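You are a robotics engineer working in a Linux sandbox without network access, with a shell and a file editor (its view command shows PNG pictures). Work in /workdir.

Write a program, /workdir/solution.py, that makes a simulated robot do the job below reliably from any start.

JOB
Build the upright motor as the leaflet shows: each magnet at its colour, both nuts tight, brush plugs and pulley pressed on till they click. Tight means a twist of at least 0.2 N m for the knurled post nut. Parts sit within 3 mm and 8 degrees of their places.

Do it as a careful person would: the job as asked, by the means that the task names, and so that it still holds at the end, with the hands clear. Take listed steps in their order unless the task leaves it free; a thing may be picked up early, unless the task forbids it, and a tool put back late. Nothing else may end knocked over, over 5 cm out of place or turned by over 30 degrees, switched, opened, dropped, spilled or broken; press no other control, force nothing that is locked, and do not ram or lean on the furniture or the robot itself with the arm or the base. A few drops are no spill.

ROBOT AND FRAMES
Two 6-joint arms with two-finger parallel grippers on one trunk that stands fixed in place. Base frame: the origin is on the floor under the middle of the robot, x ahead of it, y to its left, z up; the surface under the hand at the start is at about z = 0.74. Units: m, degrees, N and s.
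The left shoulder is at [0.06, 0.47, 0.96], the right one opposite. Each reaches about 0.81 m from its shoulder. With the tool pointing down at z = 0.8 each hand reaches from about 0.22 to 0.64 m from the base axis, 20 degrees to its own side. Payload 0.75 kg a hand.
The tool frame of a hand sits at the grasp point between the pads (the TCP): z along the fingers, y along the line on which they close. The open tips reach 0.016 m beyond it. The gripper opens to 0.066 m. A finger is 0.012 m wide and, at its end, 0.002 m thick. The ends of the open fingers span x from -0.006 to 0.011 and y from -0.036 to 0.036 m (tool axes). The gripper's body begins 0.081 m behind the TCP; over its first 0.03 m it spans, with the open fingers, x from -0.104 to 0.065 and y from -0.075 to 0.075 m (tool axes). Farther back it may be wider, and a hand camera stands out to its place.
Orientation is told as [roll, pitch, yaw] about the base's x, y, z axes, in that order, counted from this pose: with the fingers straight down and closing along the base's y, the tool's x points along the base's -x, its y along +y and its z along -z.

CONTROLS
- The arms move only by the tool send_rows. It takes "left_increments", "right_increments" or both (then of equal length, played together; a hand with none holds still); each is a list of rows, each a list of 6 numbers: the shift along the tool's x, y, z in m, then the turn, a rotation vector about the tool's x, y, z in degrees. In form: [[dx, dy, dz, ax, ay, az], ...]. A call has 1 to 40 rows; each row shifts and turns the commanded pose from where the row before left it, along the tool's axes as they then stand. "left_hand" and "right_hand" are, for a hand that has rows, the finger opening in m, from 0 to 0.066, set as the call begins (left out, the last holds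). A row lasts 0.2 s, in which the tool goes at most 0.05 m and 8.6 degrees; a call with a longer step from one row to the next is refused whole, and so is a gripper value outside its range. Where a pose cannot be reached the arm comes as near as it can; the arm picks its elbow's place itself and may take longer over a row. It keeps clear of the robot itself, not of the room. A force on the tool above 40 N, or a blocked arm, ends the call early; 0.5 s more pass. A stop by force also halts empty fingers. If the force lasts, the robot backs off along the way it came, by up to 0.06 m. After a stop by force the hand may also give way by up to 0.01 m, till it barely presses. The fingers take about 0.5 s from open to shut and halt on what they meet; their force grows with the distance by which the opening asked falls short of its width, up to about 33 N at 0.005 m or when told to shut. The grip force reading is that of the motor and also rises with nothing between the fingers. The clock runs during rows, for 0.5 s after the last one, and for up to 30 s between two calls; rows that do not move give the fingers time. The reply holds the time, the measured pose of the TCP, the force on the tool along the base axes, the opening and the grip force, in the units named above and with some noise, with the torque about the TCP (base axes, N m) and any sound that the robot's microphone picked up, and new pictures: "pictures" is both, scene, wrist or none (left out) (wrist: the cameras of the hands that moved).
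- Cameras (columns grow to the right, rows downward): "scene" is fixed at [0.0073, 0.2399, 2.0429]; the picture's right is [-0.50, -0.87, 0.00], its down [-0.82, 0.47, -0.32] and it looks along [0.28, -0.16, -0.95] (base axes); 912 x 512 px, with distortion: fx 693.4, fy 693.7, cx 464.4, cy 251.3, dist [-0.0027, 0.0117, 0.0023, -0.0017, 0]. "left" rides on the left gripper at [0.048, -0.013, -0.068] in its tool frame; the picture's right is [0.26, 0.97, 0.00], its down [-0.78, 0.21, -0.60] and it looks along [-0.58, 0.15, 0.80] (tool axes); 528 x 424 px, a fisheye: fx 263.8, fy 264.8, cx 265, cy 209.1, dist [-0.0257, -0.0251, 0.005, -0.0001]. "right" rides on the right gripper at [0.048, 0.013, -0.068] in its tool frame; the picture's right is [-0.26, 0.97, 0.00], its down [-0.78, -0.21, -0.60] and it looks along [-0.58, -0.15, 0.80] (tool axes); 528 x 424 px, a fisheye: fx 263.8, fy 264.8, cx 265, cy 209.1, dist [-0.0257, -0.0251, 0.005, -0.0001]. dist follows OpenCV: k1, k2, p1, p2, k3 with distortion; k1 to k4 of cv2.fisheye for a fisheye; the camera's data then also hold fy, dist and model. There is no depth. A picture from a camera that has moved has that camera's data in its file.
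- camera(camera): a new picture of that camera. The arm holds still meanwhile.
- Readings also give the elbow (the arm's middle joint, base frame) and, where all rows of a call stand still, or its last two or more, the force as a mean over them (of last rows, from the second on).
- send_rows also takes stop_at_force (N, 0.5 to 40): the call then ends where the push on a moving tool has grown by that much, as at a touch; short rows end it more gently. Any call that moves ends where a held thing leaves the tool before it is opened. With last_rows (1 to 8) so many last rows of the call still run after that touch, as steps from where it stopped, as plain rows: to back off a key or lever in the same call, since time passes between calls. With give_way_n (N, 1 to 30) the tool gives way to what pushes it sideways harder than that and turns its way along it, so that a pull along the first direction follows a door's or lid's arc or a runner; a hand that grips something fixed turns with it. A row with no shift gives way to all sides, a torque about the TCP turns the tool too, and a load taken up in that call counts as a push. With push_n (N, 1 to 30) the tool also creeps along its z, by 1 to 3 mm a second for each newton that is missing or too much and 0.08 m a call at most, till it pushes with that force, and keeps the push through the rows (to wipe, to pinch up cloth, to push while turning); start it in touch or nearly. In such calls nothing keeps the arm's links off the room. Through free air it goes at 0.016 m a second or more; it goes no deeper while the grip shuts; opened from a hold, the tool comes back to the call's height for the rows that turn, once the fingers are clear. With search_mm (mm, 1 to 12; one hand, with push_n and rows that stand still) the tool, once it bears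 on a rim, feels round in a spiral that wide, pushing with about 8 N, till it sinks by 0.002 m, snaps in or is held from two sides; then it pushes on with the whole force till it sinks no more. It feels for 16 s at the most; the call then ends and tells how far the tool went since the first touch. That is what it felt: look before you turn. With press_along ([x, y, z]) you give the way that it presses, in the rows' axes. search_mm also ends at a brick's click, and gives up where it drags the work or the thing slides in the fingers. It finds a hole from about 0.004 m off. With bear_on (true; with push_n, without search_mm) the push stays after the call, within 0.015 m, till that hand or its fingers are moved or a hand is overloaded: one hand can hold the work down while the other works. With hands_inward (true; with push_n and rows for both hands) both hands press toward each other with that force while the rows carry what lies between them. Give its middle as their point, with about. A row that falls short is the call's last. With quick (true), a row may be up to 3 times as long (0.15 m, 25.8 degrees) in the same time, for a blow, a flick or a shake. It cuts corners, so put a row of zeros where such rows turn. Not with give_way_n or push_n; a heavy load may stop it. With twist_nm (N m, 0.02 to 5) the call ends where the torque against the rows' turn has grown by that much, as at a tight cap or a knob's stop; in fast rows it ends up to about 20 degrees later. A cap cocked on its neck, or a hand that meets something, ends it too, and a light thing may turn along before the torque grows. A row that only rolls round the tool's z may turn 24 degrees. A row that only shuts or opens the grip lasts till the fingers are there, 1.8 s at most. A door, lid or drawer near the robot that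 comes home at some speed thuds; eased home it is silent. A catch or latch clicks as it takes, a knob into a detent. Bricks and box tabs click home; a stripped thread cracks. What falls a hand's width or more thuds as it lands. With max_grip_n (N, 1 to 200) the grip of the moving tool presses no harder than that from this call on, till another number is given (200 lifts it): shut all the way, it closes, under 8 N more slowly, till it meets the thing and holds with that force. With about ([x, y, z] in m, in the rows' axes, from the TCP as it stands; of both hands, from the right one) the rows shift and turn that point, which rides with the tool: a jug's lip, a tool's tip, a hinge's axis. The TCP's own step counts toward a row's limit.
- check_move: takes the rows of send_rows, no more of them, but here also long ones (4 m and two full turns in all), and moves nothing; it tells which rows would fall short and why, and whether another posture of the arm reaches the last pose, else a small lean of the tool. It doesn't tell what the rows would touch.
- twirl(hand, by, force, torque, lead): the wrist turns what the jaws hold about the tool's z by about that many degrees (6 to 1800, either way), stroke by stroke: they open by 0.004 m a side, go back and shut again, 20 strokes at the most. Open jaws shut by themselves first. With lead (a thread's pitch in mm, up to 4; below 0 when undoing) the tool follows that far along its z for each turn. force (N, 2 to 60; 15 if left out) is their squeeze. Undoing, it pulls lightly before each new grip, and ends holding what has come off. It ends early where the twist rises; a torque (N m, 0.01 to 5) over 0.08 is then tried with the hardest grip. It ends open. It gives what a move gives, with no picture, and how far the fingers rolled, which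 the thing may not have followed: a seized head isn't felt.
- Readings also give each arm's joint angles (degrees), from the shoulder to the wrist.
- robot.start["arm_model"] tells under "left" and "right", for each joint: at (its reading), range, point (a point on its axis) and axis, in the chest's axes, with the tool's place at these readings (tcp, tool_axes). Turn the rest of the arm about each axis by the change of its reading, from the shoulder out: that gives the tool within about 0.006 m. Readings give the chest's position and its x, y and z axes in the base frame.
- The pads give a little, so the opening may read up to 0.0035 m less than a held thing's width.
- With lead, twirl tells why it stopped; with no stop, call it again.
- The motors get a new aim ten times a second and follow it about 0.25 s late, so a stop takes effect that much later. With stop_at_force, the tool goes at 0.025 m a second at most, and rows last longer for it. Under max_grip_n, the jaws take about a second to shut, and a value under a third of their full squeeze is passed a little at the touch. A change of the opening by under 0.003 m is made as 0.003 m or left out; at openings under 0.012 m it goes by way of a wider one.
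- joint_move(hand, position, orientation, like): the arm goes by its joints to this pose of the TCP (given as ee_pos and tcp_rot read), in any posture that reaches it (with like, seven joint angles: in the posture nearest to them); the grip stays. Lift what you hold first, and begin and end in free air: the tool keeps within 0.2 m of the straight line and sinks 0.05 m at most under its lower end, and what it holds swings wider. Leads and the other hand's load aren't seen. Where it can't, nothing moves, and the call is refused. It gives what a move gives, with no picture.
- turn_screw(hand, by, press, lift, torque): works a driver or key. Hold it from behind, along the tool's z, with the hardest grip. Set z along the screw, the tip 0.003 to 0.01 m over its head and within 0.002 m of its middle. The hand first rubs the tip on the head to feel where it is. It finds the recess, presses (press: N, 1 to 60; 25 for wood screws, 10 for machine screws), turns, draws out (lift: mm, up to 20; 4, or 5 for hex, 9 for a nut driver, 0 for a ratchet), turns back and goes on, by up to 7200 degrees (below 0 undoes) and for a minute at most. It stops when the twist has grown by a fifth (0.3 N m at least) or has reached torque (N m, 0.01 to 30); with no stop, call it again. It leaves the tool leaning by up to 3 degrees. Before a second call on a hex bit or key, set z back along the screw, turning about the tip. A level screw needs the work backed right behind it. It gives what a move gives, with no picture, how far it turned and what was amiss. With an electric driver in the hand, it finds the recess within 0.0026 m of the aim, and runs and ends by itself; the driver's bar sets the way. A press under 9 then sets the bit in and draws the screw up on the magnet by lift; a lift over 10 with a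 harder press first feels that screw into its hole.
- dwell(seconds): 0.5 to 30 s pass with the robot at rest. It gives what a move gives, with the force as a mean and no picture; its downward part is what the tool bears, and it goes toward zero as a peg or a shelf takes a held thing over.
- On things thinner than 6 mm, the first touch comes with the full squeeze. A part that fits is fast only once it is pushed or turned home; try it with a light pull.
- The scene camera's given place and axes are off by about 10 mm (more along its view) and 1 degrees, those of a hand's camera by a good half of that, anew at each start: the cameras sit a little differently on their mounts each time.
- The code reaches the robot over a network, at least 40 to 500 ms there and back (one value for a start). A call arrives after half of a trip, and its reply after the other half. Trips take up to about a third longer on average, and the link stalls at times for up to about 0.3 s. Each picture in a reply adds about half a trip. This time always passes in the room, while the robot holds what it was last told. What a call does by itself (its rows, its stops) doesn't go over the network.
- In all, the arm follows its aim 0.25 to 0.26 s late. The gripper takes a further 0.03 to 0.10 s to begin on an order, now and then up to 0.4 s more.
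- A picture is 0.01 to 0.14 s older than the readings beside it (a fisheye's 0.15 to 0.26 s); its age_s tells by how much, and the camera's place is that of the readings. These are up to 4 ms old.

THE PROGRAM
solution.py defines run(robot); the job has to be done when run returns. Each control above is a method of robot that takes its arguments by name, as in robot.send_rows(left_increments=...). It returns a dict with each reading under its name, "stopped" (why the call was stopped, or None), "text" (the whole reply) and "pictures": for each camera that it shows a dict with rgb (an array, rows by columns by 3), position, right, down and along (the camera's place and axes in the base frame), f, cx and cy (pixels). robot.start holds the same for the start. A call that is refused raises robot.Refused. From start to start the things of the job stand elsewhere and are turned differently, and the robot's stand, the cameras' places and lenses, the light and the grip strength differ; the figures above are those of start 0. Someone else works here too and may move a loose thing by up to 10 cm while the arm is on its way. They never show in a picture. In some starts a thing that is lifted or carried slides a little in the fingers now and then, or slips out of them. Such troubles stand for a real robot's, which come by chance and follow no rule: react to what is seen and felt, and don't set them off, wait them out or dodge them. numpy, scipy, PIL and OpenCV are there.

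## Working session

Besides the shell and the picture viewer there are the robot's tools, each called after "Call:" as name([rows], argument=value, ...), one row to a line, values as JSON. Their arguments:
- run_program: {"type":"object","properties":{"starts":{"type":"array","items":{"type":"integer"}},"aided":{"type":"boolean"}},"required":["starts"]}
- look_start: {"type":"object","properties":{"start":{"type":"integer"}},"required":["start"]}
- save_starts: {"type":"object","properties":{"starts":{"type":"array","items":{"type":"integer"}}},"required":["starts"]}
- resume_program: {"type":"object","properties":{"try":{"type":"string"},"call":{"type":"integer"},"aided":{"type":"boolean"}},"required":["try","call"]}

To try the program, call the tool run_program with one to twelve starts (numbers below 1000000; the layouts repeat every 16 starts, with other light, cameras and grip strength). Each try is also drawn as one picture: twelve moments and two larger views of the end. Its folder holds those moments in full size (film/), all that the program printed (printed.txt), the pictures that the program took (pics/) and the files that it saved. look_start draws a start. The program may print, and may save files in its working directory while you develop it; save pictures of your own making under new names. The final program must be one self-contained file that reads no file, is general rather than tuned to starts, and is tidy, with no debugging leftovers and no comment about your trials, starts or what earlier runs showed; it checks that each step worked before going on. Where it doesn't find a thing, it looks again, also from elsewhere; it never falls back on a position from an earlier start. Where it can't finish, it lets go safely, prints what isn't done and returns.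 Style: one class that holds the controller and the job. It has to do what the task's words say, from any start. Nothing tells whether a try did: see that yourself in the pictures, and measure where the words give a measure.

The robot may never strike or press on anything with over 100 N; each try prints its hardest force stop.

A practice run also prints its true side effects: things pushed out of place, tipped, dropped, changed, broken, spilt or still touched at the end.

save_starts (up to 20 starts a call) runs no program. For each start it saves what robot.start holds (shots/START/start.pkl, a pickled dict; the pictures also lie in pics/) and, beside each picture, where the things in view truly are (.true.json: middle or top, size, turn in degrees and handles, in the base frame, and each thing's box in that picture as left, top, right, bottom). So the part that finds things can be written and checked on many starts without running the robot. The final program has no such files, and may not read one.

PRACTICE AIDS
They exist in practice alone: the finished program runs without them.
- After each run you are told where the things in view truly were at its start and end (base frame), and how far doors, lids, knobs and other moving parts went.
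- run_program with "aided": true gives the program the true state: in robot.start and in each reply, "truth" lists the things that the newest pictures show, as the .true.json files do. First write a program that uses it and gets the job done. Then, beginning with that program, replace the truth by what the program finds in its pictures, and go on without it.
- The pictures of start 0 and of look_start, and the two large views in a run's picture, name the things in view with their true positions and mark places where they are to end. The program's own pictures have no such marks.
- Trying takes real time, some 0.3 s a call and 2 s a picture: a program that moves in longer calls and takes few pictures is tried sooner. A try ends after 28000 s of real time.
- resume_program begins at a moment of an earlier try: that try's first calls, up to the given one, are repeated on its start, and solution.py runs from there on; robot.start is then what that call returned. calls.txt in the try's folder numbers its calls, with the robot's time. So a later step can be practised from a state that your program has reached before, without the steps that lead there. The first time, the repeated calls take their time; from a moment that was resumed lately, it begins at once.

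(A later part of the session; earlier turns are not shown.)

Call:
run_program(starts=[215,208,211,217,218,223,213,220], aided=true)

```text
start 215: the program ran to its end; ended at 621 s after 195 calls; force stops 0; side effects: none; picture: runs/052_start215/film.png
truly, at the start (base frame, m): steel yoke ring middle [0.29, -0.111, 0.756], turned -84.0 degrees; red magnet middle [0.34, 0.04, 0.759], turned 112.0 degrees; blue magnet middle [0.307, 0.086, 0.759], turned 60.0 degrees; copper armature middle [0.567, -0.31, 0.789], turned -177.0 degrees; white thrust collar middle [0.585, -0.041, 0.744], turned -95.0 degrees; brown bearing bridge middle [0.493, 0.092, 0.744], turned -93.0 degrees; knurled post nut middle [0.368, -0.209, 0.746], turned -73.0 degrees; knurled post nut middle [0.286, -0.245, 0.746], turned 156.0 degrees; black brush plug middle [0.568, -0.084, 0.746], turned -121.0 degrees; black brush plug middle [0.444, -0.195, 0.746], turned -99.0 degrees; yellow drive pulley middle [0.384, -0.293, 0.746], turned -133.0 degrees; motor foot middle [0.4, -0.09, 0.786], turned -90.0 degrees; blue mailer right inner wall middle [0.377, 0.236, 0.741], turned to 0.0 degrees (shut 90.0, open 0.0); blue mailer right wall top middle [0.377, 0.27, 0.741], turned to 0.0 degrees (shut 90.0, open 0.0); drilled parts block middle [0.535, -0.19, 0.751], turned -90.0 degrees; blue mailer right outer wall middle [0.377, 0.305, 0.741], turned to 0.0 degrees (shut 90.0, open 0.0)
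truly, at the end (base frame, m): steel yoke ring middle [0.4, -0.091, 0.77], turned -85.0 degrees; red magnet middle [0.401, -0.071, 0.776], turned 87.0 degrees; blue magnet middle [0.4, -0.11, 0.776], turned -90.0 degrees; copper armature middle [0.567, -0.31, 0.789], turned -177.0 degrees; white thrust collar middle [0.585, -0.041, 0.744], turned -95.0 degrees; brown bearing bridge middle [0.493, 0.092, 0.744], turned -93.0 degrees; knurled post nut middle [0.368, -0.209, 0.746], turned -73.0 degrees; knurled post nut middle [0.286, -0.245, 0.746], turned 156.0 degrees; black brush plug middle [0.568, -0.084, 0.746], turned -121.0 degrees; black brush plug middle [0.444, -0.195, 0.746], turned -99.0 degrees; yellow drive pulley middle [0.384, -0.293, 0.746], turned -133.0 degrees; blue mailer front wall middle [0.284, 0.445, 0.741], turned to 0.0 degrees (shut 90.0, open 0.0); blue mailer middle [0.377, 0.445, 0.741], turned -90.0 degrees; blue mailer right front ear middle [0.285, 0.313, 0.741], turned to -0.0 degrees (shut 90.0, open 0.0); blue mailer right outer wall middle [0.377, 0.305, 0.741], turned to 0.0 degrees (shut 90.0, open 0.0); blue mailer left front ear middle [0.285, 0.577, 0.741], turned to -0.0 degrees (shut 90.0, open 0.0)
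truly, parts that move: blue mailer right inner wall turns from 90 (shut) to 0 (open) degrees: 0 at the start, 0 to 0 on the way, 0 at the end; blue mailer right wall top turns from 90 (shut) to 0 (open) degrees: 0 at the start, 0 to 0 on the way, 0 at the end; blue mailer right outer wall turns from 90 (shut) to 0 (open) degrees: 0 at the start, 0 to 0 on the way, 0 at the end; blue mailer right front ear turns from 90 (shut) to 0 (open) degrees: -0 at the start, -0 to -0 on the way, -0 at the end; blue mailer front wall turns from 90 (shut) to 0 (open) degrees: 0 at the start, 0 to 0 on the way, 0 at the end; blue mailer left front ear turns from 90 (shut) to 0 (open) degrees: -0 at the start, -0 to -0 on the way, -0 at the end; blue mailer right back ear turns from 90 (shut) to 0 (open) degrees: 0 at the start, 0 to 0 on the way, 0 at the end; blue mailer right lid wing turns from 90 (shut) to 0 (open) degrees: 0 at the start, 0 to 0 on the way, 0 at the end
blue magnet: the blue magnet is not where it was
time 621.1 calls 196

start 208: the program ran to its end; ended at 857 s after 291 calls; force stops 0; side effects: none; picture: runs/052_start208/film.png
truly, at the start (base frame, m): steel yoke ring middle [0.431, 0.235, 0.756], turned 164.0 degrees; red magnet middle [0.285, 0.132, 0.759], turned 174.0 degrees; blue magnet middle [0.29, 0.217, 0.759], turned -110.0 degrees; copper armature middle [0.4, -0.154, 0.789], turned 65.0 degrees; white thrust collar middle [0.383, -0.101, 0.744], turned -161.0 degrees; brown bearing bridge middle [0.582, 0.254, 0.744], turned -86.0 degrees; knurled post nut middle [0.24, -0.024, 0.746], turned -50.0 degrees; knurled post nut middle [0.289, -0.122, 0.746], turned 43.0 degrees; black brush plug middle [0.552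, 0.074, 0.746], turned 16.0 degrees; black brush plug middle [0.405, -0.055, 0.746], turned 123.0 degrees; yellow drive pulley middle [0.454, -0.107, 0.746], turned -49.0 degrees; motor foot middle [0.4, 0.06, 0.786], turned -90.0 degrees; blue mailer right inner wall middle [0.377, 0.386, 0.741], turned to 0.0 degrees (shut 90.0, open 0.0); blue mailer right wall top middle [0.377, 0.42, 0.741], turned to 0.0 degrees (shut 90.0, open 0.0); drilled parts block middle [0.535, -0.04, 0.751], turned -90.0 degrees; blue mailer right outer wall middle [0.377, 0.455, 0.741], turned to 0.0 degrees (shut 90.0, open 0.0)
truly, at the end (base frame, m): steel yoke ring middle [0.4, 0.06, 0.77], turned 137.0 degrees; red magnet middle [0.4, 0.078, 0.776], turned 89.0 degrees; blue magnet middle [0.4, 0.041, 0.776], turned -91.0 degrees; copper armature middle [0.4, -0.154, 0.789], turned 65.0 degrees; white thrust collar middle [0.383, -0.101, 0.744], turned -161.0 degrees; brown bearing bridge middle [0.582, 0.254, 0.744], turned -86.0 degrees; knurled post nut middle [0.24, -0.024, 0.746], turned -50.0 degrees; knurled post nut middle [0.289, -0.122, 0.746], turned 43.0 degrees; black brush plug middle [0.552, 0.074, 0.746], turned 16.0 degrees; black brush plug middle [0.405, -0.055, 0.746], turned 123.0 degrees; yellow drive pulley middle [0.454, -0.107, 0.746], turned -49.0 degrees; blue mailer right front ear middle [0.285, 0.463, 0.741], turned to -0.0 degrees (shut 90.0, open 0.0); blue mailer right wall top middle [0.377, 0.42, 0.741], turned to 0.0 degrees (shut 90.0, open 0.0); blue mailer right inner wall middle [0.377, 0.386, 0.741], turned to 0.0 degrees (shut 90.0, open 0.0); blue mailer right outer wall middle [0.377, 0.455, 0.741], turned to 0.0 degrees (shut 90.0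, open 0.0); blue mailer right back ear middle [0.469, 0.463, 0.741], turned to 0.0 degrees (shut 90.0, open 0.0)
truly, parts that move: blue mailer right inner wall turns from 90 (shut) to 0 (open) degrees: 0 at the start, 0 to 0 on the way, 0 at the end; blue mailer right wall top turns from 90 (shut) to 0 (open) degrees: 0 at the start, 0 to 0 on the way, 0 at the end; blue mailer right outer wall turns from 90 (shut) to 0 (open) degrees: 0 at the start, 0 to 0 on the way, 0 at the end; blue mailer right front ear turns from 90 (shut) to 0 (open) degrees: -0 at the start, -0 to -0 on the way, -0 at the end; blue mailer right back ear turns from 90 (shut) to 0 (open) degrees: 0 at the start, 0 to 0 on the way, 0 at the end; blue mailer right lid wing turns from 90 (shut) to 0 (open) degrees: 0 at the start, 0 to 0 on the way, 0 at the end; blue mailer front wall turns from 90 (shut) to 0 (open) degrees: 0 at the start, 0 to 0 on the way, 0 at the end
blue magnet: no arm can take the blue magnet to its place
time 856.6 calls 292

start 211: the program ran to its end; ended at 818 s after 250 calls; force stops 0; side effects: none; picture: runs/052_start211/film.png
truly, at the start (base frame, m): steel yoke ring middle [0.33, 0.095, 0.756], turned 106.0 degrees; red magnet middle [0.369, 0.251, 0.759], turned -68.0 degrees; blue magnet middle [0.432, 0.161, 0.759], turned -71.0 degrees; copper armature middle [0.427, 0.267, 0.789], turned -91.0 degrees; white thrust collar middle [0.32, 0.011, 0.744], turned -51.0 degrees; brown bearing bridge middle [0.568, 0.235, 0.744], turned -121.0 degrees; knurled post nut middle [0.388, -0.074, 0.746], turned 125.0 degrees; knurled post nut middle [0.337, -0.056, 0.746], turned -14.0 degrees; black brush plug middle [0.512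, -0.05, 0.746], turned 151.0 degrees; black brush plug middle [0.47, -0.067, 0.746], turned -77.0 degrees; yellow drive pulley middle [0.339, -0.154, 0.746], turned -6.0 degrees; motor foot middle [0.45, 0.06, 0.786], turned -90.0 degrees; drilled parts block middle [0.552, -0.028, 0.751], turned -82.0 degrees; blue mailer right inner wall middle [0.427, 0.386, 0.741], turned to 0.0 degrees (shut 90.0, open 0.0); blue mailer right wall top middle [0.427, 0.42, 0.741], turned to 0.0 degrees (shut 90.0, open 0.0); blue mailer right front ear middle [0.335, 0.463, 0.741], turned to -0.0 degrees (shut 90.0, open 0.0)
truly, at the end (base frame, m): steel yoke ring middle [0.45, 0.059, 0.77], turned 107.0 degrees; red magnet middle [0.45, 0.079, 0.776], turned 90.0 degrees; blue magnet middle [0.452, 0.04, 0.776], turned -83.0 degrees; copper armature middle [0.427, 0.267, 0.789], turned -91.0 degrees; white thrust collar middle [0.32, 0.011, 0.744], turned -51.0 degrees; brown bearing bridge middle [0.568, 0.235, 0.744], turned -121.0 degrees; knurled post nut middle [0.388, -0.074, 0.746], turned 125.0 degrees; knurled post nut middle [0.337, -0.056, 0.746], turned -14.0 degrees; black brush plug middle [0.512, -0.05, 0.746], turned 151.0 degrees; black brush plug middle [0.47, -0.067, 0.746], turned -77.0 degrees; yellow drive pulley middle [0.339, -0.154, 0.746], turned -6.0 degrees; blue mailer right front ear middle [0.335, 0.463, 0.741], turned to -0.0 degrees (shut 90.0, open 0.0); blue mailer right wall top middle [0.427, 0.42, 0.741], turned to 0.0 degrees (shut 90.0, open 0.0); blue mailer right inner wall middle [0.427, 0.386, 0.741], turned to 0.0 degrees (shut 90.0, open 0.0); blue mailer right outer wall middle [0.427, 0.455, 0.741], turned to 0.0 degrees (shut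 90.0, open 0.0); blue mailer front wall middle [0.334, 0.595, 0.741], turned to 0.0 degrees (shut 90.0, open 0.0)
truly, parts that move: blue mailer right inner wall turns from 90 (shut) to 0 (open) degrees: 0 at the start, 0 to 0 on the way, 0 at the end; blue mailer right wall top turns from 90 (shut) to 0 (open) degrees: 0 at the start, 0 to 0 on the way, 0 at the end; blue mailer right front ear turns from 90 (shut) to 0 (open) degrees: -0 at the start, -0 to -0 on the way, -0 at the end; blue mailer right outer wall turns from 90 (shut) to 0 (open) degrees: 0 at the start, 0 to 0 on the way, 0 at the end; blue mailer front wall turns from 90 (shut) to 0 (open) degrees: 0 at the start, 0 to 0 on the way, 0 at the end; blue mailer right back ear turns from 90 (shut) to 0 (open) degrees: 0 at the start, 0 to 0 on the way, 0 at the end; blue mailer right lid wing turns from 90 (shut) to 0 (open) degrees: 0 at the start, 0 to 0 on the way, 0 at the end
time 818.1 calls 251

start 217: the program ran to its end; ended at 811 s after 251 calls; force stops 0; side effects: none; picture: runs/052_start217/film.png
truly, at the start (base frame, m): steel yoke ring middle [0.413, 0.035, 0.756], turned -66.0 degrees; red magnet middle [0.321, 0.116, 0.759], turned 63.0 degrees; blue magnet middle [0.295, -0.019, 0.759], turned 26.0 degrees; copper armature middle [0.357, -0.229, 0.789], turned -50.0 degrees; white thrust collar middle [0.295, -0.169, 0.744], turned -121.0 degrees; brown bearing bridge middle [0.572, 0.007, 0.744], turned -50.0 degrees; knurled post nut middle [0.311, -0.116, 0.746], turned -106.0 degrees; knurled post nut middle [0.385, -0.298, 0.746], turned -3.0 degrees; black brush plug middle [0.478, -0.191, 0.746], turned -141.0 degrees; black brush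 plug middle [0.468, -0.315, 0.746], turned -63.0 degrees; yellow drive pulley middle [0.429, -0.247, 0.746], turned 14.0 degrees; motor foot middle [0.45, -0.09, 0.786], turned -90.0 degrees; blue mailer right inner wall middle [0.427, 0.236, 0.741], turned to 0.0 degrees (shut 90.0, open 0.0); drilled parts block middle [0.585, -0.19, 0.751], turned -90.0 degrees; blue mailer right wall top middle [0.427, 0.27, 0.741], turned to 0.0 degrees (shut 90.0, open 0.0); blue mailer right front ear middle [0.335, 0.313, 0.741], turned to -0.0 degrees (shut 90.0, open 0.0)
truly, at the end (base frame, m): steel yoke ring middle [0.45, -0.091, 0.77], turned -68.0 degrees; red magnet middle [0.451, -0.071, 0.776], turned 86.0 degrees; blue magnet middle [0.45, -0.11, 0.776], turned -91.0 degrees; copper armature middle [0.357, -0.229, 0.789], turned -50.0 degrees; white thrust collar middle [0.295, -0.169, 0.744], turned -121.0 degrees; brown bearing bridge middle [0.572, 0.007, 0.744], turned -50.0 degrees; knurled post nut middle [0.311, -0.116, 0.746], turned -106.0 degrees; knurled post nut middle [0.385, -0.298, 0.746], turned -3.0 degrees; black brush plug middle [0.478, -0.191, 0.746], turned -141.0 degrees; black brush plug middle [0.468, -0.315, 0.746], turned -63.0 degrees; yellow drive pulley middle [0.429, -0.247, 0.746], turned 14.0 degrees; blue mailer front wall middle [0.334, 0.445, 0.741], turned to 0.0 degrees (shut 90.0, open 0.0); blue mailer right front ear middle [0.335, 0.313, 0.741], turned to -0.0 degrees (shut 90.0, open 0.0); blue mailer middle [0.427, 0.445, 0.741], turned -90.0 degrees; blue mailer left front ear middle [0.335, 0.577, 0.741], turned to -0.0 degrees (shut 90.0, open 0.0); blue mailer right outer wall middle [0.427, 0.305, 0.741], turned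 to 0.0 degrees (shut 90.0, open 0.0)
truly, parts that move: blue mailer right inner wall turns from 90 (shut) to 0 (open) degrees: 0 at the start, 0 to 0 on the way, 0 at the end; blue mailer right wall top turns from 90 (shut) to 0 (open) degrees: 0 at the start, 0 to 0 on the way, 0 at the end; blue mailer right front ear turns from 90 (shut) to 0 (open) degrees: -0 at the start, -0 to -0 on the way, -0 at the end; blue mailer right outer wall turns from 90 (shut) to 0 (open) degrees: 0 at the start, 0 to 0 on the way, 0 at the end; blue mailer front wall turns from 90 (shut) to 0 (open) degrees: 0 at the start, 0 to 0 on the way, 0 at the end; blue mailer left front ear turns from 90 (shut) to 0 (open) degrees: -0 at the start, -0 to -0 on the way, -0 at the end; blue mailer right back ear turns from 90 (shut) to 0 (open) degrees: 0 at the start, 0 to 0 on the way, 0 at the end; blue mailer right lid wing turns from 90 (shut) to 0 (open) degrees: 0 at the start, 0 to 0 on the way, 0 at the end
ring: the ring is not where it was
time 810.5 calls 252

start 218: the program ran to its end; ended at 662 s after 228 calls; force stops 0; side effects: none; picture: runs/052_start218/film.png
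truly, at the start (base frame, m): steel yoke ring middle [0.546, 0.088, 0.756], turned 78.0 degrees; red magnet middle [0.361, 0.14, 0.759], turned 66.0 degrees; blue magnet middle [0.262, 0.144, 0.759], turned 158.0 degrees; copper armature middle [0.42, -0.129, 0.789], turned -120.0 degrees; white thrust collar middle [0.319, 0.019, 0.744], turned 106.0 degrees; brown bearing bridge middle [0.44, 0.197, 0.744], turned 168.0 degrees; knurled post nut middle [0.359, -0.154, 0.746], turned 122.0 degrees; knurled post nut middle [0.306, -0.105, 0.746], turned 169.0 degrees; black brush plug middle [0.572, -0.176, 0.746], turned -122.0 degrees; black brush plug middle [0.476, -0.107, 0.746], turned -117.0 degrees; yellow drive pulley middle [0.484, -0.188, 0.746], turned 92.0 degrees; motor foot middle [0.4, 0.01, 0.786], turned -90.0 degrees; drilled parts block middle [0.535, -0.09, 0.751], turned -90.0 degrees; blue mailer right inner wall middle [0.377, 0.336, 0.741], turned to 0.0 degrees (shut 90.0, open 0.0); blue mailer right wall top middle [0.377, 0.37, 0.741], turned to 0.0 degrees (shut 90.0, open 0.0); blue mailer right outer wall middle [0.377, 0.405, 0.741], turned to 0.0 degrees (shut 90.0, open 0.0)
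truly, at the end (base frame, m): steel yoke ring middle [0.399, 0.01, 0.77], turned 64.0 degrees; red magnet middle [0.4, 0.029, 0.776], turned 90.0 degrees; blue magnet middle [0.4, -0.01, 0.776], turned -89.0 degrees; copper armature middle [0.42, -0.129, 0.789], turned -120.0 degrees; white thrust collar middle [0.319, 0.019, 0.744], turned 106.0 degrees; brown bearing bridge middle [0.44, 0.197, 0.744], turned 168.0 degrees; knurled post nut middle [0.359, -0.154, 0.746], turned 122.0 degrees; knurled post nut middle [0.306, -0.105, 0.746], turned 169.0 degrees; black brush plug middle [0.572, -0.176, 0.746], turned -122.0 degrees; black brush plug middle [0.476, -0.107, 0.746], turned -117.0 degrees; yellow drive pulley middle [0.484, -0.188, 0.746], turned 92.0 degrees; blue mailer right front ear middle [0.285, 0.413, 0.741], turned to -0.0 degrees (shut 90.0, open 0.0); blue mailer right outer wall middle [0.377, 0.405, 0.741], turned to 0.0 degrees (shut 90.0, open 0.0); blue mailer right wall top middle [0.377, 0.37, 0.741], turned to 0.0 degrees (shut 90.0, open 0.0); blue mailer right inner wall middle [0.377, 0.336, 0.741], turned to 0.0 degrees (shut 90.0, open 0.0); blue mailer front wall middle [0.284, 0.545, 0.741], turned to 0.0 degrees (shut 90.0, open 0.0)
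truly, parts that move: blue mailer right inner wall turns from 90 (shut) to 0 (open) degrees: 0 at the start, 0 to 0 on the way, 0 at the end; blue mailer right wall top turns from 90 (shut) to 0 (open) degrees: 0 at the start, 0 to 0 on the way, 0 at the end; blue mailer right outer wall turns from 90 (shut) to 0 (open) degrees: 0 at the start, 0 to 0 on the way, 0 at the end; blue mailer right front ear turns from 90 (shut) to 0 (open) degrees: -0 at the start, -0 to -0 on the way, -0 at the end; blue mailer right back ear turns from 90 (shut) to 0 (open) degrees: 0 at the start, 0 to 0 on the way, 0 at the end; blue mailer front wall turns from 90 (shut) to 0 (open) degrees: 0 at the start, 0 to 0 on the way, 0 at the end; blue mailer right lid wing turns from 90 (shut) to 0 (open) degrees: 0 at the start, 0 to 0 on the way, 0 at the end
time 662.2 calls 229

start 223: the program ran to its end; ended at 755 s after 269 calls; force stops 0; side effects: none; picture: runs/052_start223/film.png
truly, at the start (base frame, m): steel yoke ring middle [0.464, 0.195, 0.756], turned -67.0 degrees; red magnet middle [0.441, 0.276, 0.759], turned 73.0 degrees; blue magnet middle [0.303, 0.107, 0.759], turned -97.0 degrees; copper armature middle [0.498, -0.129, 0.789], turned 131.0 degrees; white thrust collar middle [0.388, 0.289, 0.744], turned -5.0 degrees; brown bearing bridge middle [0.535, 0.179, 0.744], turned -89.0 degrees; knurled post nut middle [0.3, -0.019, 0.746], turned 62.0 degrees; knurled post nut middle [0.321, -0.11, 0.746], turned -96.0 degrees; black brush plug middle [0.571, 0.081, 0.746], turned 94.0 degrees; black brush plug middle [0.521, -0.036, 0.746], turned -21.0 degrees; yellow drive pulley middle [0.448, -0.063, 0.746], turned -48.0 degrees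; motor foot middle [0.45, 0.06, 0.786], turned -90.0 degrees; blue mailer right inner wall middle [0.427, 0.386, 0.741], turned to 0.0 degrees (shut 90.0, open 0.0); blue mailer right wall top middle [0.427, 0.42, 0.741], turned to 0.0 degrees (shut 90.0, open 0.0); blue mailer right outer wall middle [0.427, 0.455, 0.741], turned to 0.0 degrees (shut 90.0, open 0.0); blue mailer right front ear middle [0.335, 0.463, 0.741], turned to -0.0 degrees (shut 90.0, open 0.0)
truly, at the end (base frame, m): steel yoke ring middle [0.45, 0.059, 0.77], turned -82.0 degrees; red magnet middle [0.45, 0.079, 0.776], turned 89.0 degrees; blue magnet middle [0.451, 0.04, 0.776], turned -90.0 degrees; copper armature middle [0.498, -0.129, 0.789], turned 131.0 degrees; white thrust collar middle [0.388, 0.289, 0.744], turned -5.0 degrees; brown bearing bridge middle [0.535, 0.179, 0.744], turned -89.0 degrees; knurled post nut middle [0.3, -0.019, 0.746], turned 62.0 degrees; knurled post nut middle [0.321, -0.11, 0.746], turned -96.0 degrees; black brush plug middle [0.571, 0.081, 0.746], turned 94.0 degrees; black brush plug middle [0.521, -0.036, 0.746], turned -21.0 degrees; yellow drive pulley middle [0.448, -0.063, 0.746], turned -48.0 degrees; blue mailer right front ear middle [0.335, 0.463, 0.741], turned to -0.0 degrees (shut 90.0, open 0.0); blue mailer right wall top middle [0.427, 0.42, 0.741], turned to 0.0 degrees (shut 90.0, open 0.0); blue mailer right inner wall middle [0.427, 0.386, 0.741], turned to 0.0 degrees (shut 90.0, open 0.0); blue mailer right outer wall middle [0.427, 0.455, 0.741], turned to 0.0 degrees (shut 90.0, open 0.0); blue mailer front wall middle [0.334, 0.595, 0.741], turned to 0.0 degrees (shut 90.0, open 0.0)
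truly, parts that move: blue mailer right inner wall turns from 90 (shut) to 0 (open) degrees: 0 at the start, 0 to 0 on the way, 0 at the end; blue mailer right wall top turns from 90 (shut) to 0 (open) degrees: 0 at the start, 0 to 0 on the way, 0 at the end; blue mailer right outer wall turns from 90 (shut) to 0 (open) degrees: 0 at the start, 0 to 0 on the way, 0 at the end; blue mailer right front ear turns from 90 (shut) to 0 (open) degrees: -0 at the start, -0 to -0 on the way, -0 at the end; blue mailer front wall turns from 90 (shut) to 0 (open) degrees: 0 at the start, 0 to 0 on the way, 0 at the end; blue mailer right back ear turns from 90 (shut) to 0 (open) degrees: 0 at the start, 0 to 0 on the way, 0 at the end; blue mailer right lid wing turns from 90 (shut) to 0 (open) degrees: 0 at the start, 0 to 0 on the way, 0 at the end
ring: the ring is not where it was
time 754.8 calls 270

start 213: the program ran to its end; ended at 539 s after 182 calls; force stops 0; side effects: none; picture: runs/052_start213/film.png
truly, at the start (base frame, m): steel yoke ring middle [0.315, 0.086, 0.756], turned -136.0 degrees; red magnet middle [0.4, 0.181, 0.759], turned 157.0 degrees; blue magnet middle [0.31, 0.249, 0.759], turned 80.0 degrees; copper armature middle [0.519, 0.176, 0.789], turned -31.0 degrees; white thrust collar middle [0.394, -0.099, 0.744], turned 106.0 degrees; brown bearing bridge middle [0.489, 0.278, 0.744], turned -129.0 degrees; knurled post nut middle [0.31, -0.062, 0.746], turned 48.0 degrees; knurled post nut middle [0.493, -0.061, 0.746], turned -22.0 degrees; black brush plug middle [0.466, -0.117, 0.746], turned -9.0 degrees; black brush plug middle [0.516, -0.149, 0.746], turned -168.0 degrees; yellow drive pulley middle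 [0.404, -0.147, 0.746], turned -28.0 degrees; motor foot middle [0.45, 0.06, 0.786], turned -90.0 degrees; drilled parts block middle [0.585, -0.04, 0.751], turned -90.0 degrees; blue mailer right inner wall middle [0.427, 0.386, 0.741], turned to 0.0 degrees (shut 90.0, open 0.0); blue mailer right wall top middle [0.427, 0.42, 0.741], turned to 0.0 degrees (shut 90.0, open 0.0); blue mailer right front ear middle [0.335, 0.463, 0.741], turned to -0.0 degrees (shut 90.0, open 0.0)
truly, at the end (base frame, m): steel yoke ring middle [0.449, 0.06, 0.77], turned -133.0 degrees; red magnet middle [0.451, 0.079, 0.776], turned 89.0 degrees; blue magnet middle [0.451, 0.041, 0.776], turned -87.0 degrees; copper armature middle [0.519, 0.176, 0.789], turned -31.0 degrees; white thrust collar middle [0.394, -0.099, 0.744], turned 106.0 degrees; brown bearing bridge middle [0.489, 0.278, 0.744], turned -129.0 degrees; knurled post nut middle [0.31, -0.062, 0.746], turned 48.0 degrees; knurled post nut middle [0.493, -0.061, 0.746], turned -22.0 degrees; black brush plug middle [0.466, -0.117, 0.746], turned -9.0 degrees; black brush plug middle [0.516, -0.149, 0.746], turned -168.0 degrees; yellow drive pulley middle [0.404, -0.147, 0.746], turned -28.0 degrees; blue mailer right front ear middle [0.335, 0.463, 0.741], turned to -0.0 degrees (shut 90.0, open 0.0); blue mailer right wall top middle [0.427, 0.42, 0.741], turned to 0.0 degrees (shut 90.0, open 0.0); blue mailer right inner wall middle [0.427, 0.386, 0.741], turned to 0.0 degrees (shut 90.0, open 0.0); blue mailer right outer wall middle [0.427, 0.455, 0.741], turned to 0.0 degrees (shut 90.0, open 0.0); blue mailer front wall middle [0.334, 0.595, 0.741], turned to 0.0 degrees (shut 90.0, open 0.0)
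truly, parts that move: blue mailer right inner wall turns from 90 (shut) to 0 (open) degrees: 0 at the start, 0 to 0 on the way, 0 at the end; blue mailer right wall top turns from 90 (shut) to 0 (open) degrees: 0 at the start, 0 to 0 on the way, 0 at the end; blue mailer right front ear turns from 90 (shut) to 0 (open) degrees: -0 at the start, -0 to -0 on the way, -0 at the end; blue mailer right outer wall turns from 90 (shut) to 0 (open) degrees: 0 at the start, 0 to 0 on the way, 0 at the end; blue mailer front wall turns from 90 (shut) to 0 (open) degrees: 0 at the start, 0 to 0 on the way, 0 at the end; blue mailer right back ear turns from 90 (shut) to 0 (open) degrees: 0 at the start, 0 to 0 on the way, 0 at the end; blue mailer right lid wing turns from 90 (shut) to 0 (open) degrees: 0 at the start, 0 to 0 on the way, 0 at the end
time 538.6 calls 183

start 220: the program ran to its end; ended at 738 s after 243 calls; force stops 0; side effects: none; picture: runs/052_start220/film.png
truly, at the start (base frame, m): steel yoke ring middle [0.541, 0.241, 0.756], turned -108.0 degrees; red magnet middle [0.392, 0.115, 0.759], turned -14.0 degrees; blue magnet middle [0.312, -0.136, 0.759], turned -79.0 degrees; copper armature middle [0.478, 0.114, 0.789], turned -38.0 degrees; white thrust collar middle [0.29, -0.212, 0.744], turned 1.0 degrees; brown bearing bridge middle [0.577, 0.056, 0.744], turned -115.0 degrees; knurled post nut middle [0.489, -0.192, 0.746], turned 13.0 degrees; knurled post nut middle [0.347, -0.236, 0.746], turned -175.0 degrees; black brush plug middle [0.661, -0.253, 0.746], turned -118.0 degrees; black brush plug middle [0.54, -0.253, 0.746], turned -159.0 degrees; yellow drive pulley middle [0.464, -0.241, 0.746], turned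 -115.0 degrees; drilled parts block middle [0.585, -0.14, 0.751], turned -90.0 degrees; motor foot middle [0.45, -0.04, 0.786], turned -90.0 degrees; yellow panel plug middle [0.59, -0.602, 0.746], turned -90.0 degrees; blue mailer right inner wall middle [0.427, 0.286, 0.741], turned to 0.0 degrees (shut 90.0, open 0.0); leaflet middle [0.758, -0.005, 0.873], turned -90.0 degrees
truly, at the end (base frame, m): steel yoke ring middle [0.449, -0.04, 0.77], turned 179.0 degrees; red magnet middle [0.45, -0.02, 0.776], turned 88.0 degrees; blue magnet middle [0.449, -0.06, 0.776], turned -89.0 degrees; copper armature middle [0.478, 0.114, 0.789], turned -38.0 degrees; white thrust collar middle [0.29, -0.212, 0.744], turned 1.0 degrees; brown bearing bridge middle [0.577, 0.056, 0.744], turned -115.0 degrees; knurled post nut middle [0.489, -0.192, 0.746], turned 13.0 degrees; knurled post nut middle [0.347, -0.236, 0.746], turned -175.0 degrees; black brush plug middle [0.661, -0.253, 0.746], turned -118.0 degrees; black brush plug middle [0.54, -0.253, 0.746], turned -159.0 degrees; yellow drive pulley middle [0.464, -0.241, 0.746], turned -115.0 degrees; blue mailer right front ear middle [0.335, 0.363, 0.741], turned to -0.0 degrees (shut 90.0, open 0.0); blue mailer front wall middle [0.334, 0.495, 0.741], turned to 0.0 degrees (shut 90.0, open 0.0); blue mailer right outer wall middle [0.427, 0.355, 0.741], turned to 0.0 degrees (shut 90.0, open 0.0); blue mailer middle [0.427, 0.495, 0.741], turned -90.0 degrees; blue mailer right wall top middle [0.427, 0.32, 0.741], turned to 0.0 degrees (shut 90.0, open 0.0)
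truly, parts that move: blue mailer right inner wall turns from 90 (shut) to 0 (open) degrees: 0 at the start, 0 to 0 on the way, 0 at the end; blue mailer right front ear turns from 90 (shut) to 0 (open) degrees: -0 at the start, -0 to -0 on the way, -0 at the end; blue mailer right wall top turns from 90 (shut) to 0 (open) degrees: 0 at the start, 0 to 0 on the way, 0 at the end; blue mailer right outer wall turns from 90 (shut) to 0 (open) degrees: 0 at the start, 0 to 0 on the way, 0 at the end; blue mailer front wall turns from 90 (shut) to 0 (open) degrees: 0 at the start, 0 to 0 on the way, 0 at the end; blue mailer right back ear turns from 90 (shut) to 0 (open) degrees: 0 at the start, 0 to 0 on the way, 0 at the end; blue mailer right lid wing turns from 90 (shut) to 0 (open) degrees: 0 at the start, 0 to 0 on the way, 0 at the end
time 737.9 calls 244
```

```bash
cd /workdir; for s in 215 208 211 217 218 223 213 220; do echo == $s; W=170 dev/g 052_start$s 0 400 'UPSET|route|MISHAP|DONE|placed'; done
```

```text
== 215
48 route ring [('r', 0.0), ('r', 0.0)] 0.0 0.0 58
72 placed sup 0.89 n 236 [0.37 0.02 0.23 0.1 0.04 -0.]
72 DONE ring t=250 [('steel yok', [401, -90, 770], -84.0, 0), ('brown bea', [493, 92, 744], -93.0, 0), ('motor foo', [400, -90, 786], -90.0, 0)]
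72 MISHAP min() iterable argument is empty
72 MISHAP min() iterable argument is empty
72 route red magnet [('r', 1.0), ('r', 3.4)] 5.0 17.94 36.8
101 placed sup 0.54 n 122 [0.04 -0.14 0.51 0.64 -0.43 -2.18]
104 placed sup 0.67 n 79 [-0.02 -0.02 0.36 0.69 -0.92 -1.49]
104 DONE red magnet t=319 [('red magne', [401, -70, 776], 87.0, 0), ('blue magn', [307, 86, 759], 60.0, 0), ('motor foo', [400, -90, 786], -90.0, 0)]
123 UPSET blue magnet 1
132 route blue magnet [('l', 4.0), ('l', 4.0), ('r', 1.9), ('r', 4.1)] 40.37 50.0 36.8
134 MISHAP the blue magnet is not where it was
143 route blue magnet [('r', 3.9), ('r', 3.9), ('r', 1.8), ('r', 4.3)] 40.37 50.0 36.8
164 route blue magnet [('r', 0.6), ('r', 1.8)] 10.0 3.02 36.8
193 placed sup 0.79 n 62 [0.04 -0.07 1.05 0.52 1.42 -0.76]
193 DONE blue magnet t=610 [('red magne', [401, -71, 776], 87.0, 0), ('blue magn', [400, -110, 776], -90.0, 0), ('motor foo', [400, -90, 786], -90.0, 0)]
== 208
46 route ring [('l', 0.0), ('l', 0.0)] 0.0 0.0 58
68 placed sup 0.93 n 240 [-0.06 -0.22 0.23 0.24 -0.15 -0.]
68 DONE ring t=216 [('steel yok', [400, 59, 770], 133.0, 0), ('brown bea', [582, 254, 744], -86.0, 0), ('motor foo', [400, 60, 786], -90.0, 0)]
80 MISHAP nowhere to lay it
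106 UPSET red magnet 1
115 route red magnet [('l', 4.4), ('l', 4.0), ('l', 1.6), ('l', 4.2)] 40.37 50.0 36.8
135 route red magnet [('l', 0.8), ('l', 1.7)] 10.0 3.03 36.8
164 placed sup 0.87 n 73 [-0.08 0.21 0.67 -0.33 0.86 -0.87]
164 DONE red magnet t=466 [('red magne', [400, 80, 776], 89.0, 0), ('blue magn', [290, 217, 759], -110.0, 0), ('motor foo', [400, 60, 786], -90.0, 0)]
183 UPSET blue magnet 1
192 MISHAP no arm can take the blue magnet to its place
239 route blue magnet [('l', 4.2), ('l', 4.7), ('r', 1.9), ('r', 4.3)] 40.37 50.0 36.8
261 route blue magnet [('l', 3.1), ('l', 3.8)] 5.0 18.0 36.8
289 placed sup 0.62 n 125 [-0.1 0.25 0.69 -0.28 -0.62 -0.97]
289 DONE blue magnet t=845 [('red magne', [400, 78, 776], 89.0, 0), ('blue magn', [400, 41, 776], -91.0, 0), ('motor foo', [400, 60, 786], -90.0, 0)]
== 211
46 route ring [('l', 0.0), ('l', 0.2)] 5.0 5.0 58
69 placed sup 0.87 n 192 [-0.01 -0.09 0.03 -0.02 0.01 -0.]
69 DONE ring t=248 [('steel yok', [450, 60, 770], 108.0, 0), ('brown bea', [568, 235, 744], -121.0, 0), ('motor foo', [450, 60, 786], -90.0, 0)]
89 UPSET red magnet 1
99 route red magnet [('l', 2.6), ('l', 6.1), ('l', 1.7), ('l', 4.2)] 30.54 60.0 36.8
118 route red magnet [('l', 0.9), ('l', 2.3)] 15.0 2.02 36.8
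151 placed sup 0.81 n 65 [0.01 0.09 0.53 -0.36 1.18 -1.19]
151 DONE red magnet t=503 [('red magne', [450, 80, 776], 88.0, 0), ('blue magn', [432, 161, 759], -71.0, 0), ('motor foo', [450, 60, 786], -90.0, 0)]
162 MISHAP nowhere to lay it
189 UPSET blue magnet 2
198 route blue magnet [('l', 2.0), ('l', 3.9), ('r', 2.6), ('r', 6.7)] 40.0 50.0 36.8
216 route blue magnet [('l', 0.7), ('l', 3.1)] 5.0 8.01 36.8
246 placed sup 0.43 n 105 [0.08 0.05 -0.03 -1.73 1.3 5.59]
249 placed sup 0.68 n 74 [-0.02 0.03 0.65 -1.34 -0.57 4.08]
249 DONE blue magnet t=810 [('red magne', [450, 79, 776], 90.0, 0), ('blue magn', [452, 40, 776], -83.0, 0), ('motor foo', [450, 60, 786], -90.0, 0)]
== 217
48 route ring [('r', 0.7), ('r', 0.3)] 15.0 15.0 58
52 MISHAP the ring is not where it was
62 route ring [('r', 0.0), ('r', 0.0)] 5.0 5.0 58
87 placed sup 0.90 n 233 [0.49 0.18 0. 0.12 -0.14 0.]
87 DONE ring t=302 [('steel yok', [451, -90, 770], -67.0, 0), ('brown bea', [572, 7, 744], -50.0, 0), ('motor foo', [450, -90, 786], -90.0, 0)]
106 UPSET red magnet 1
115 route red magnet [('l', 4.5), ('l', 4.7), ('r', 1.7), ('r', 7.4)] 40.37 50.0 36.8
134 route red magnet [('r', 0.4), ('r', 2.3)] 5.0 7.98 36.8
165 placed sup 0.80 n 114 [-0.06 -0.14 0.22 -0.05 -0.41 -4.76]
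165 DONE red magnet t=537 [('red magne', [451, -71, 776], 86.0, 0), ('blue magn', [295, -19, 759], 26.0, 0), ('motor foo', [450, -90, 786], -90.0, 0)]
184 UPSET blue magnet 2
195 route blue magnet [('l', 2.2), ('l', 3.7), ('r', 1.7), ('r', 4.0)] 40.0 50.0 36.8
216 route blue magnet [('r', 1.7), ('r', 2.5)] 20.0 6.99 36.8
249 placed sup 0.89 n 65 [0. -0.01 0.27 -0.35 1.18 -0.18]
249 DONE blue magnet t=800 [('red magne', [451, -71, 776], 86.0, 0), ('blue magn', [450, -110, 776], -91.0, 0), ('motor foo', [450, -90, 786], -90.0, 0)]
== 218
47 route ring [('l', 0.5), ('l', 0.5)] 20.0 20.0 58
68 placed sup 0.91 n 198 [0.02 0.02 -0.13 0.18 0.27 0.]
68 DONE ring t=233 [('steel yok', [400, 10, 770], 63.0, 0), ('brown bea', [440, 197, 744], 168.0, 0), ('motor foo', [400, 10, 786], -90.0, 0)]
79 MISHAP nowhere to lay it
105 UPSET red magnet 1
114 route red magnet [('l', 4.2), ('l', 3.9), ('l', 1.8), ('l', 4.3)] 40.37 50.0 36.8
131 route red magnet [('l', 0.8), ('l', 2.2)] 15.0 2.0 36.8
164 placed sup 0.89 n 66 [0.02 0.16 0.35 -0.45 1.41 -0.17]
164 DONE red magnet t=505 [('red magne', [399, 31, 776], 90.0, 0), ('blue magn', [262, 144, 759], 158.0, 0), ('motor foo', [400, 10, 786], -90.0, 0)]
173 MISHAP nowhere to lay it
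188 MISHAP nowhere to lay it
194 route blue magnet [('l', 0.2), ('l', 3.8)] 4.99 8.0 36.8
226 placed sup 0.77 n 70 [-0.12 0.16 0.85 -0.15 1.33 0.93]
226 DONE blue magnet t=647 [('red magne', [400, 29, 776], 90.0, 0), ('blue magn', [400, -10, 776], -89.0, 0), ('motor foo', [400, 10, 786], -90.0, 0)]
== 223
46 route ring [('l', 0.0), ('l', 0.1)] 5.0 5.0 58
48 MISHAP the ring is not where it was
57 route ring [('l', 0.0), ('l', 0.1)] 5.0 5.0 58
81 placed sup 0.90 n 193 [-0.55 0.38 -0.19 -0.11 -0.04 0.]
81 DONE ring t=243 [('steel yok', [450, 60, 770], -84.0, 0), ('brown bea', [535, 179, 744], -89.0, 0), ('motor foo', [450, 60, 786], -90.0, 0)]
100 UPSET red magnet 1
109 route red magnet [('l', 4.7), ('l', 3.5), ('l', 1.6), ('l', 4.2)] 45.31 45.0 36.8
129 route red magnet [('l', 1.1), ('l', 1.9)] 15.0 1.98 36.8
163 placed sup 0.91 n 69 [0.02 0.09 0.8 -0.07 1.56 -2.42]
163 DONE red magnet t=456 [('red magne', [450, 80, 776], 88.0, 0), ('blue magn', [303, 107, 759], -97.0, 0), ('motor foo', [450, 60, 786], -90.0, 0)]
183 UPSET blue magnet 2
192 route blue magnet [('l', 2.0), ('l', 3.6), ('r', 2.3), ('r', 6.1)] 40.0 50.0 36.8
211 route blue magnet [('r', 0.4), ('r', 0.1), ('l', 0.1), ('l', 2.6)] 5.0 5.0 36.8
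231 route blue magnet [('l', 0.1), ('l', 2.6)] 5.0 8.01 36.8
265 placed sup 0.45 n 110 [0.05 0.15 0.67 -1.1 1.15 -0.29]
268 placed sup 0.87 n 76 [-0.06 0.1 1.37 -0.54 -0.75 0.61]
268 DONE blue magnet t=747 [('red magne', [450, 79, 776], 89.0, 0), ('blue magn', [451, 40, 776], -90.0, 0), ('motor foo', [450, 60, 786], -90.0, 0)]
== 213
46 route ring [('l', 0.0), ('l', 0.0)] 5.0 5.0 58
68 placed sup 0.88 n 191 [0.08 0.21 -0.09 -0.19 0.2 0.]
68 DONE ring t=230 [('steel yok', [450, 60, 770], -135.0, 0), ('brown bea', [489, 278, 744], -129.0, 0), ('motor foo', [450, 60, 786], -90.0, 0)]
68 MISHAP min() iterable argument is empty
68 MISHAP min() iterable argument is empty
68 route red magnet [('l', 0.8), ('l', 1.8)] 15.0 2.04 36.8
100 placed sup 0.85 n 65 [0.07 -0.11 0.72 0.73 1.32 -1.51]
100 DONE red magnet t=300 [('red magne', [451, 80, 776], 89.0, 0), ('blue magn', [310, 249, 759], 80.0, 0), ('motor foo', [450, 60, 786], -90.0, 0)]
119 UPSET blue magnet 1
128 route blue magnet [('l', 4.2), ('l', 3.8), ('l', 1.4), ('l', 7.4)] 40.37 50.0 36.8
149 route blue magnet [('l', 0.1), ('l', 3.5)] 5.0 8.02 36.8
180 placed sup 0.64 n 62 [-0.01 0.07 0.66 -0.52 0.27 2.46]
180 DONE blue magnet t=525 [('red magne', [451, 79, 776], 89.0, 0), ('blue magn', [451, 41, 776], -87.0, 0), ('motor foo', [450, 60, 786], -90.0, 0)]
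== 220
48 route ring [('l', 1.1), ('l', 1.1)] 25.0 25.0 58
76 placed sup 0.85 n 198 [0.3 0.53 -0.12 0.28 0.09 0.]
76 DONE ring t=246 [('steel yok', [450, -39, 770], 179.0, 0), ('brown bea', [577, 56, 744], -115.0, 0), ('motor foo', [449, -39, 786], -90.0, 0)]
97 UPSET red magnet 1
106 route red magnet [('l', 4.2), ('l', 4.1), ('l', 1.6), ('l', 5.7)] 40.37 50.0 36.8
124 route red magnet [('l', 1.6), ('l', 6.6)] 35.0 21.95 36.8
159 placed sup 0.86 n 75 [0.17 -0.39 0.69 1.62 -0.77 -1.63]
159 DONE red magnet t=472 [('red magne', [451, -20, 776], 89.0, 0), ('blue magn', [312, -136, 759], -79.0, 0), ('motor foo', [449, -39, 786], -90.0, 0)]
180 UPSET blue magnet 2
190 route blue magnet [('r', 2.4), ('r', 2.8), ('r', 1.5), ('r', 4.6)] 40.0 50.0 36.8
211 route blue magnet [('r', 0.6), ('r', 3.9)] 20.0 6.99 36.8
241 placed sup 0.79 n 89 [0.29 -0.22 -0.06 -0.02 1.38 0.44]
241 DONE blue magnet t=724 [('red magne', [450, -20, 776], 88.0, 0), ('blue magn', [449, -60, 776], -89.0, 0), ('motor foo', [449, -39, 786], -90.0, 0)]
```

```bash
cd /workdir && cat dev/magyaw.py; grep -h "DONE .* magnet" runs/0{3[4-9],4,5}*/debug.txt | python3 -c "
import sys,re,ast,collections
c=collections.Counter()
for l in sys.stdin:
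    T=ast.literal_eval(l[l.index('['):]); nm=l.split()[2]
    f=[t for t in T if 'motor' in t[0]]; m=[t for t in T if t[0].startswith(nm)]
    if f and m and m[0][1][2]>770: c[round((m[0][2]-f[0][2]+90)%180-90)]+=1
print(sorted(c.items()))
"; sed -n 78,188p src/g_handling.py; grep -n "FOOT" -A14 src/b_shapes.py | sed -n 1,50p
```

```text
from cases import *
E=[]
for c in cases('refit_held_*',sys.argv[1],lambda b,p:p is not None and 'magnet' in p.name):
    b=c.b; 
    if c.truth is None: continue
    before=b.carried(c.hand); sups=[]
    b.debug=lambda tag,v,body,f,info=None: sups.append(round(float(f.support),2))
    ok=b.refit_held(c.hand,c.view); now=b.carried(c.hand)
    err=lambda P:(heading(P[:2,0])-c.truth['yaw']+180)%360-180
    d=apply(now,c.part.kind.middle)-c.truth['at']; d0=apply(before,c.part.kind.middle)-c.truth['at']
    E.append([err(before),err(now),*d])
    if max(abs(err(before)),abs(err(now)))>2.5: print(c.run,c.n,c.part.name[0],'yaw %.1f -> %.1f'%(err(before),err(now)),sups,d0.round(1),d.round(1))
E=np.array(E); print(len(E),'rms',np.sqrt((E**2).mean(0)),'med',np.median(abs(E),0))
[(-5, 4), (-4, 6), (-3, 13), (-2, 20), (-1, 26), (0, 34), (1, 26), (2, 21), (3, 9), (4, 3), (5, 6), (7, 1)]
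    def over_seat(self, seat, mouth, height=0):
        """The true pose of a part on its way down to its seat, at a height over one of its mouths."""
        pose = shift(z=mouth.height + height - seat[2, 3]) @ seat @ shift(mouth.aside)
        result = self.foot @ pose
        if mouth.host:
            host = self.parts[mouth.host]
            result[:2, 3] = (host.pose @ invert(host.seat) @ pose)[:2, 3]
        return result

    def align(self, part, plan):
        """Holds the part just over its first mouth and measures both anew."""
        hand, seat, mouth = plan.hand, plan.seat, part.mouths[0]
        self.travel(hand, self.reachable(hand, self.over_seat(seat, mouth, 18) @ part.grip, 594))
        for hover, tolerance in ((12, 2.5), (6, 1.2), (6, 1.2)):
            before = self.over_seat(seat, mouth, hover) @ part.grip
            self.settle(hand, before, tolerance, point=invert(part.grip)[:3, 3])
            view = self.look(hand)
            seen = self.refit_held(hand, view)
            if length(to_six(plan.grip @ invert(part.grip))[3:] * [1, 1, 1.2]) > 12:  # twisted, it may spring out
                raise RuntimeError(f'the {part.name} has turned between the fingers')
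            self.refit_motor(view)
            if mouth.host:
                self.refit_host(self.parts[mouth.host], view)
            change = to_six(invert(before) @ self.over_seat(seat, mouth, hover) @ part.grip)
            if seen and hover == 6 and length(change) < 1.2:
                return
        if not seen:
            raise RuntimeError(f'the {part.name} cannot be made out between the fingers')

    def thread(self, hand, place, play, depth, doubt, pecks):
        """Pecks about a true point, ever deeper, until the held part's lower end sinks in or shifts in the fingers.

        The point lies at a depth below the part's first mouth.
        """
        arm, part, width = self.arms[hand], self.arms[hand].held, self.opening(hand)
        point, spots = invert(part.grip)[:3, 3], lattice((4.5, 4.5), (0.3, 0.3))
        sight = (self.tool(hand)[:3, :3] @ SIGHT)[:2]
        vague = (0.45 / (sight @ sight + 1e-6) + 0.4) * (spots @ sight) ** 2
        belief = np.exp(-0.5 * (length(spots) ** 2 - vague) / doubt ** 2)
        nearby = length(spots[:, None] - spots) < play
        q, guided = self.aims(hand), depth > 0
        lift = min(depth + 9, 27) if guided else 27
        for _ in range(3):
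            self.bounce(hand, q, max(lift - 8, 17), guided)
            at = self.carried(hand)[:3, 3] - place
            self.debug('dry', None, None, None, at)
            if length(at[:2]) < 1.8:
                break
            q = self.steer(hand, q, point, np.r_[-0.7 * at[:2], 0])
        q = joints(arm.shoulder, shift(z=-5.2 - at[2]) @ arm.command)
        for _ in range(max(round(pecks * 0.9 / play), 3)):
            aim = spots[(nearby @ belief).argmax()]
            q = self.steer(hand, q, point, np.r_[0.7 * (aim - at[:2]), -0.4])
            self.bounce(hand, q, lift, guided)
            if -2.3 < self.carried(hand)[2, 3] - place[2] < -1.1:
                self.send(hand, [joints(arm.shoulder, shift(z=-4) @ arm.command)], give_way_n=30)
            at = self.carried(hand)[:3, 3] - place
            self.debug('peck', None, None, None, (place[2] - self.table, aim, at, self.reply[hand + '_wrist_force'], self.opening(hand)))
            if at[2] < -2.3:
                excess = at[:2] * max(1 - 0.7 * play / length(at[:2]), 0)
                part.grip = invert(shift(*-excess) @ self.carried(hand)) @ self.tool(hand)
                return True
            if abs(self.opening(hand) - width) > 0.5:
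                break
            belief *= 1 - 0.8 * np.exp(-0.5 * (length(spots - at[:2]) / (0.6 * play)) ** 2)
        return False

    def lower(self, hand, goal):
        """Lowers the held part toward a true pose, and tells how far above it the part has stayed."""
        self.glide(hand, shift(*goal[:3, 3] - self.carried(hand)[:3, 3]) @ self.tool(hand), pace=3)
        self.debug('lower', None, None, None, (goal[2, 3] - self.table, self.carried(hand)[:3, 3] - goal[:3, 3], self.reply[hand + '_wrist_force']))
        return self.carried(hand)[2, 3] - goal[2, 3]

    def slide(self, hand, goal):
        """Steers the held part's lower end down a slant to a true point."""
        arm, start = self.arms[hand], self.carried(hand)[:3, 3]
        for aim in np.linspace(start, goal, 9)[1:]:
            q = joints(arm.shoulder, shift(z=(goal[2] - start[2]) / 8) @ arm.command)
            way = 0.8 * (aim - self.carried(hand)[:3, 3]) * [1, 1, 0]
            self.send(hand, [self.steer(hand, q, invert(arm.held.grip)[:3, 3], way)])
            self.debug('slide', None, None, None, (aim[2] - self.table, self.carried(hand)[:3, 3] - aim, self.reply[hand + '_wrist_force']))

    def enter(self, hand, seat, doubt, pecks):
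        """Takes the held part through its mouths and down to its seat. Tells whether it has got there."""
        part = self.arms[hand].held
        for mouth in part.mouths:
            depth = part.mouths[0].height - mouth.height
            if depth and self.lower(hand, self.over_seat(seat, mouth, 3)) > 6:
                return False
            if not self.thread(hand, self.over_seat(seat, mouth)[:3, 3], mouth.play, depth, doubt, pecks):
                return False
        if part.kind.drift:
            self.slide(hand, apply(self.foot @ seat, [part.kind.drift, 0, -1]))
            return self.carried(hand)[2, 3] < self.table + KEY_TOP - 0.4
        return self.lower(hand, self.over_seat(seat, mouth, seat[2, 3] + part.kind.proud - 3 - mouth.height)) < 7

    def put_in(self, part, plan):
        hand = plan.hand
        for doubt, pecks in ((0.9, 5), (1.3, 6), (1.7, 8), (2.0, 8)):
            self.align(part, plan)
            if self.enter(hand, plan.seat, doubt, pecks) or self.clicked:
                break
            part.struck = not part.kind.square
        else:
            raise RuntimeError(f'the {part.name} does not go in')
        if part.kind.fastening == 'press':
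            self.press(hand, apply(invert(part.grip), part.kind.hold), 25)
        part.fitted = True
        self.let_go(hand, self.foot @ shift(z=part.kind.proud) @ part.seat)
        self.check_seated(hand, part, part.kind.proud)

179:FOOT_FACE = [prism(7, 5, 10, half=(45.1, 65.1), step=3, weight=0.4),
180-             prism(0, 14, 14.1, at=(-37.05, 0), half=(4.7, 26.2), edges='top', step=2),
181-             prism(25.1, 14, 14.4, edges='top'),
182-             *[prism(5.9, 14, 14.1, at=(-25.05, y), half=(10.9, 10.9), edges='top', step=2) for y in (45.4, -45.4)]]
183:FOOT = [*FOOT_FACE,
184-        prism(7, 9, 13.9, half=(42, 62), edges='', step=3),
185-        prism(7.6, 14.4, 23.5, bore=3.2, edges='top sides'),
186-        prism(19, 14.4, 22.6, bore=16.45, edges='top', weight=0.5),
187-        *[prism(24.4, 14.4, 22.6, bore=19, arc=(a - 38, a + 38), edges='top', weight=0.5) for a in (0, 180)],
188-        *[prism(4.84, 14, POST_TOP, at=(0, y), step=2) for y in (POST_Y, -POST_Y)],
189-        *[prism(2.96, POST_TOP, 90.8, at=(0, y), edges='top sides') for y in (POST_Y, -POST_Y)]]
190-
191-
```

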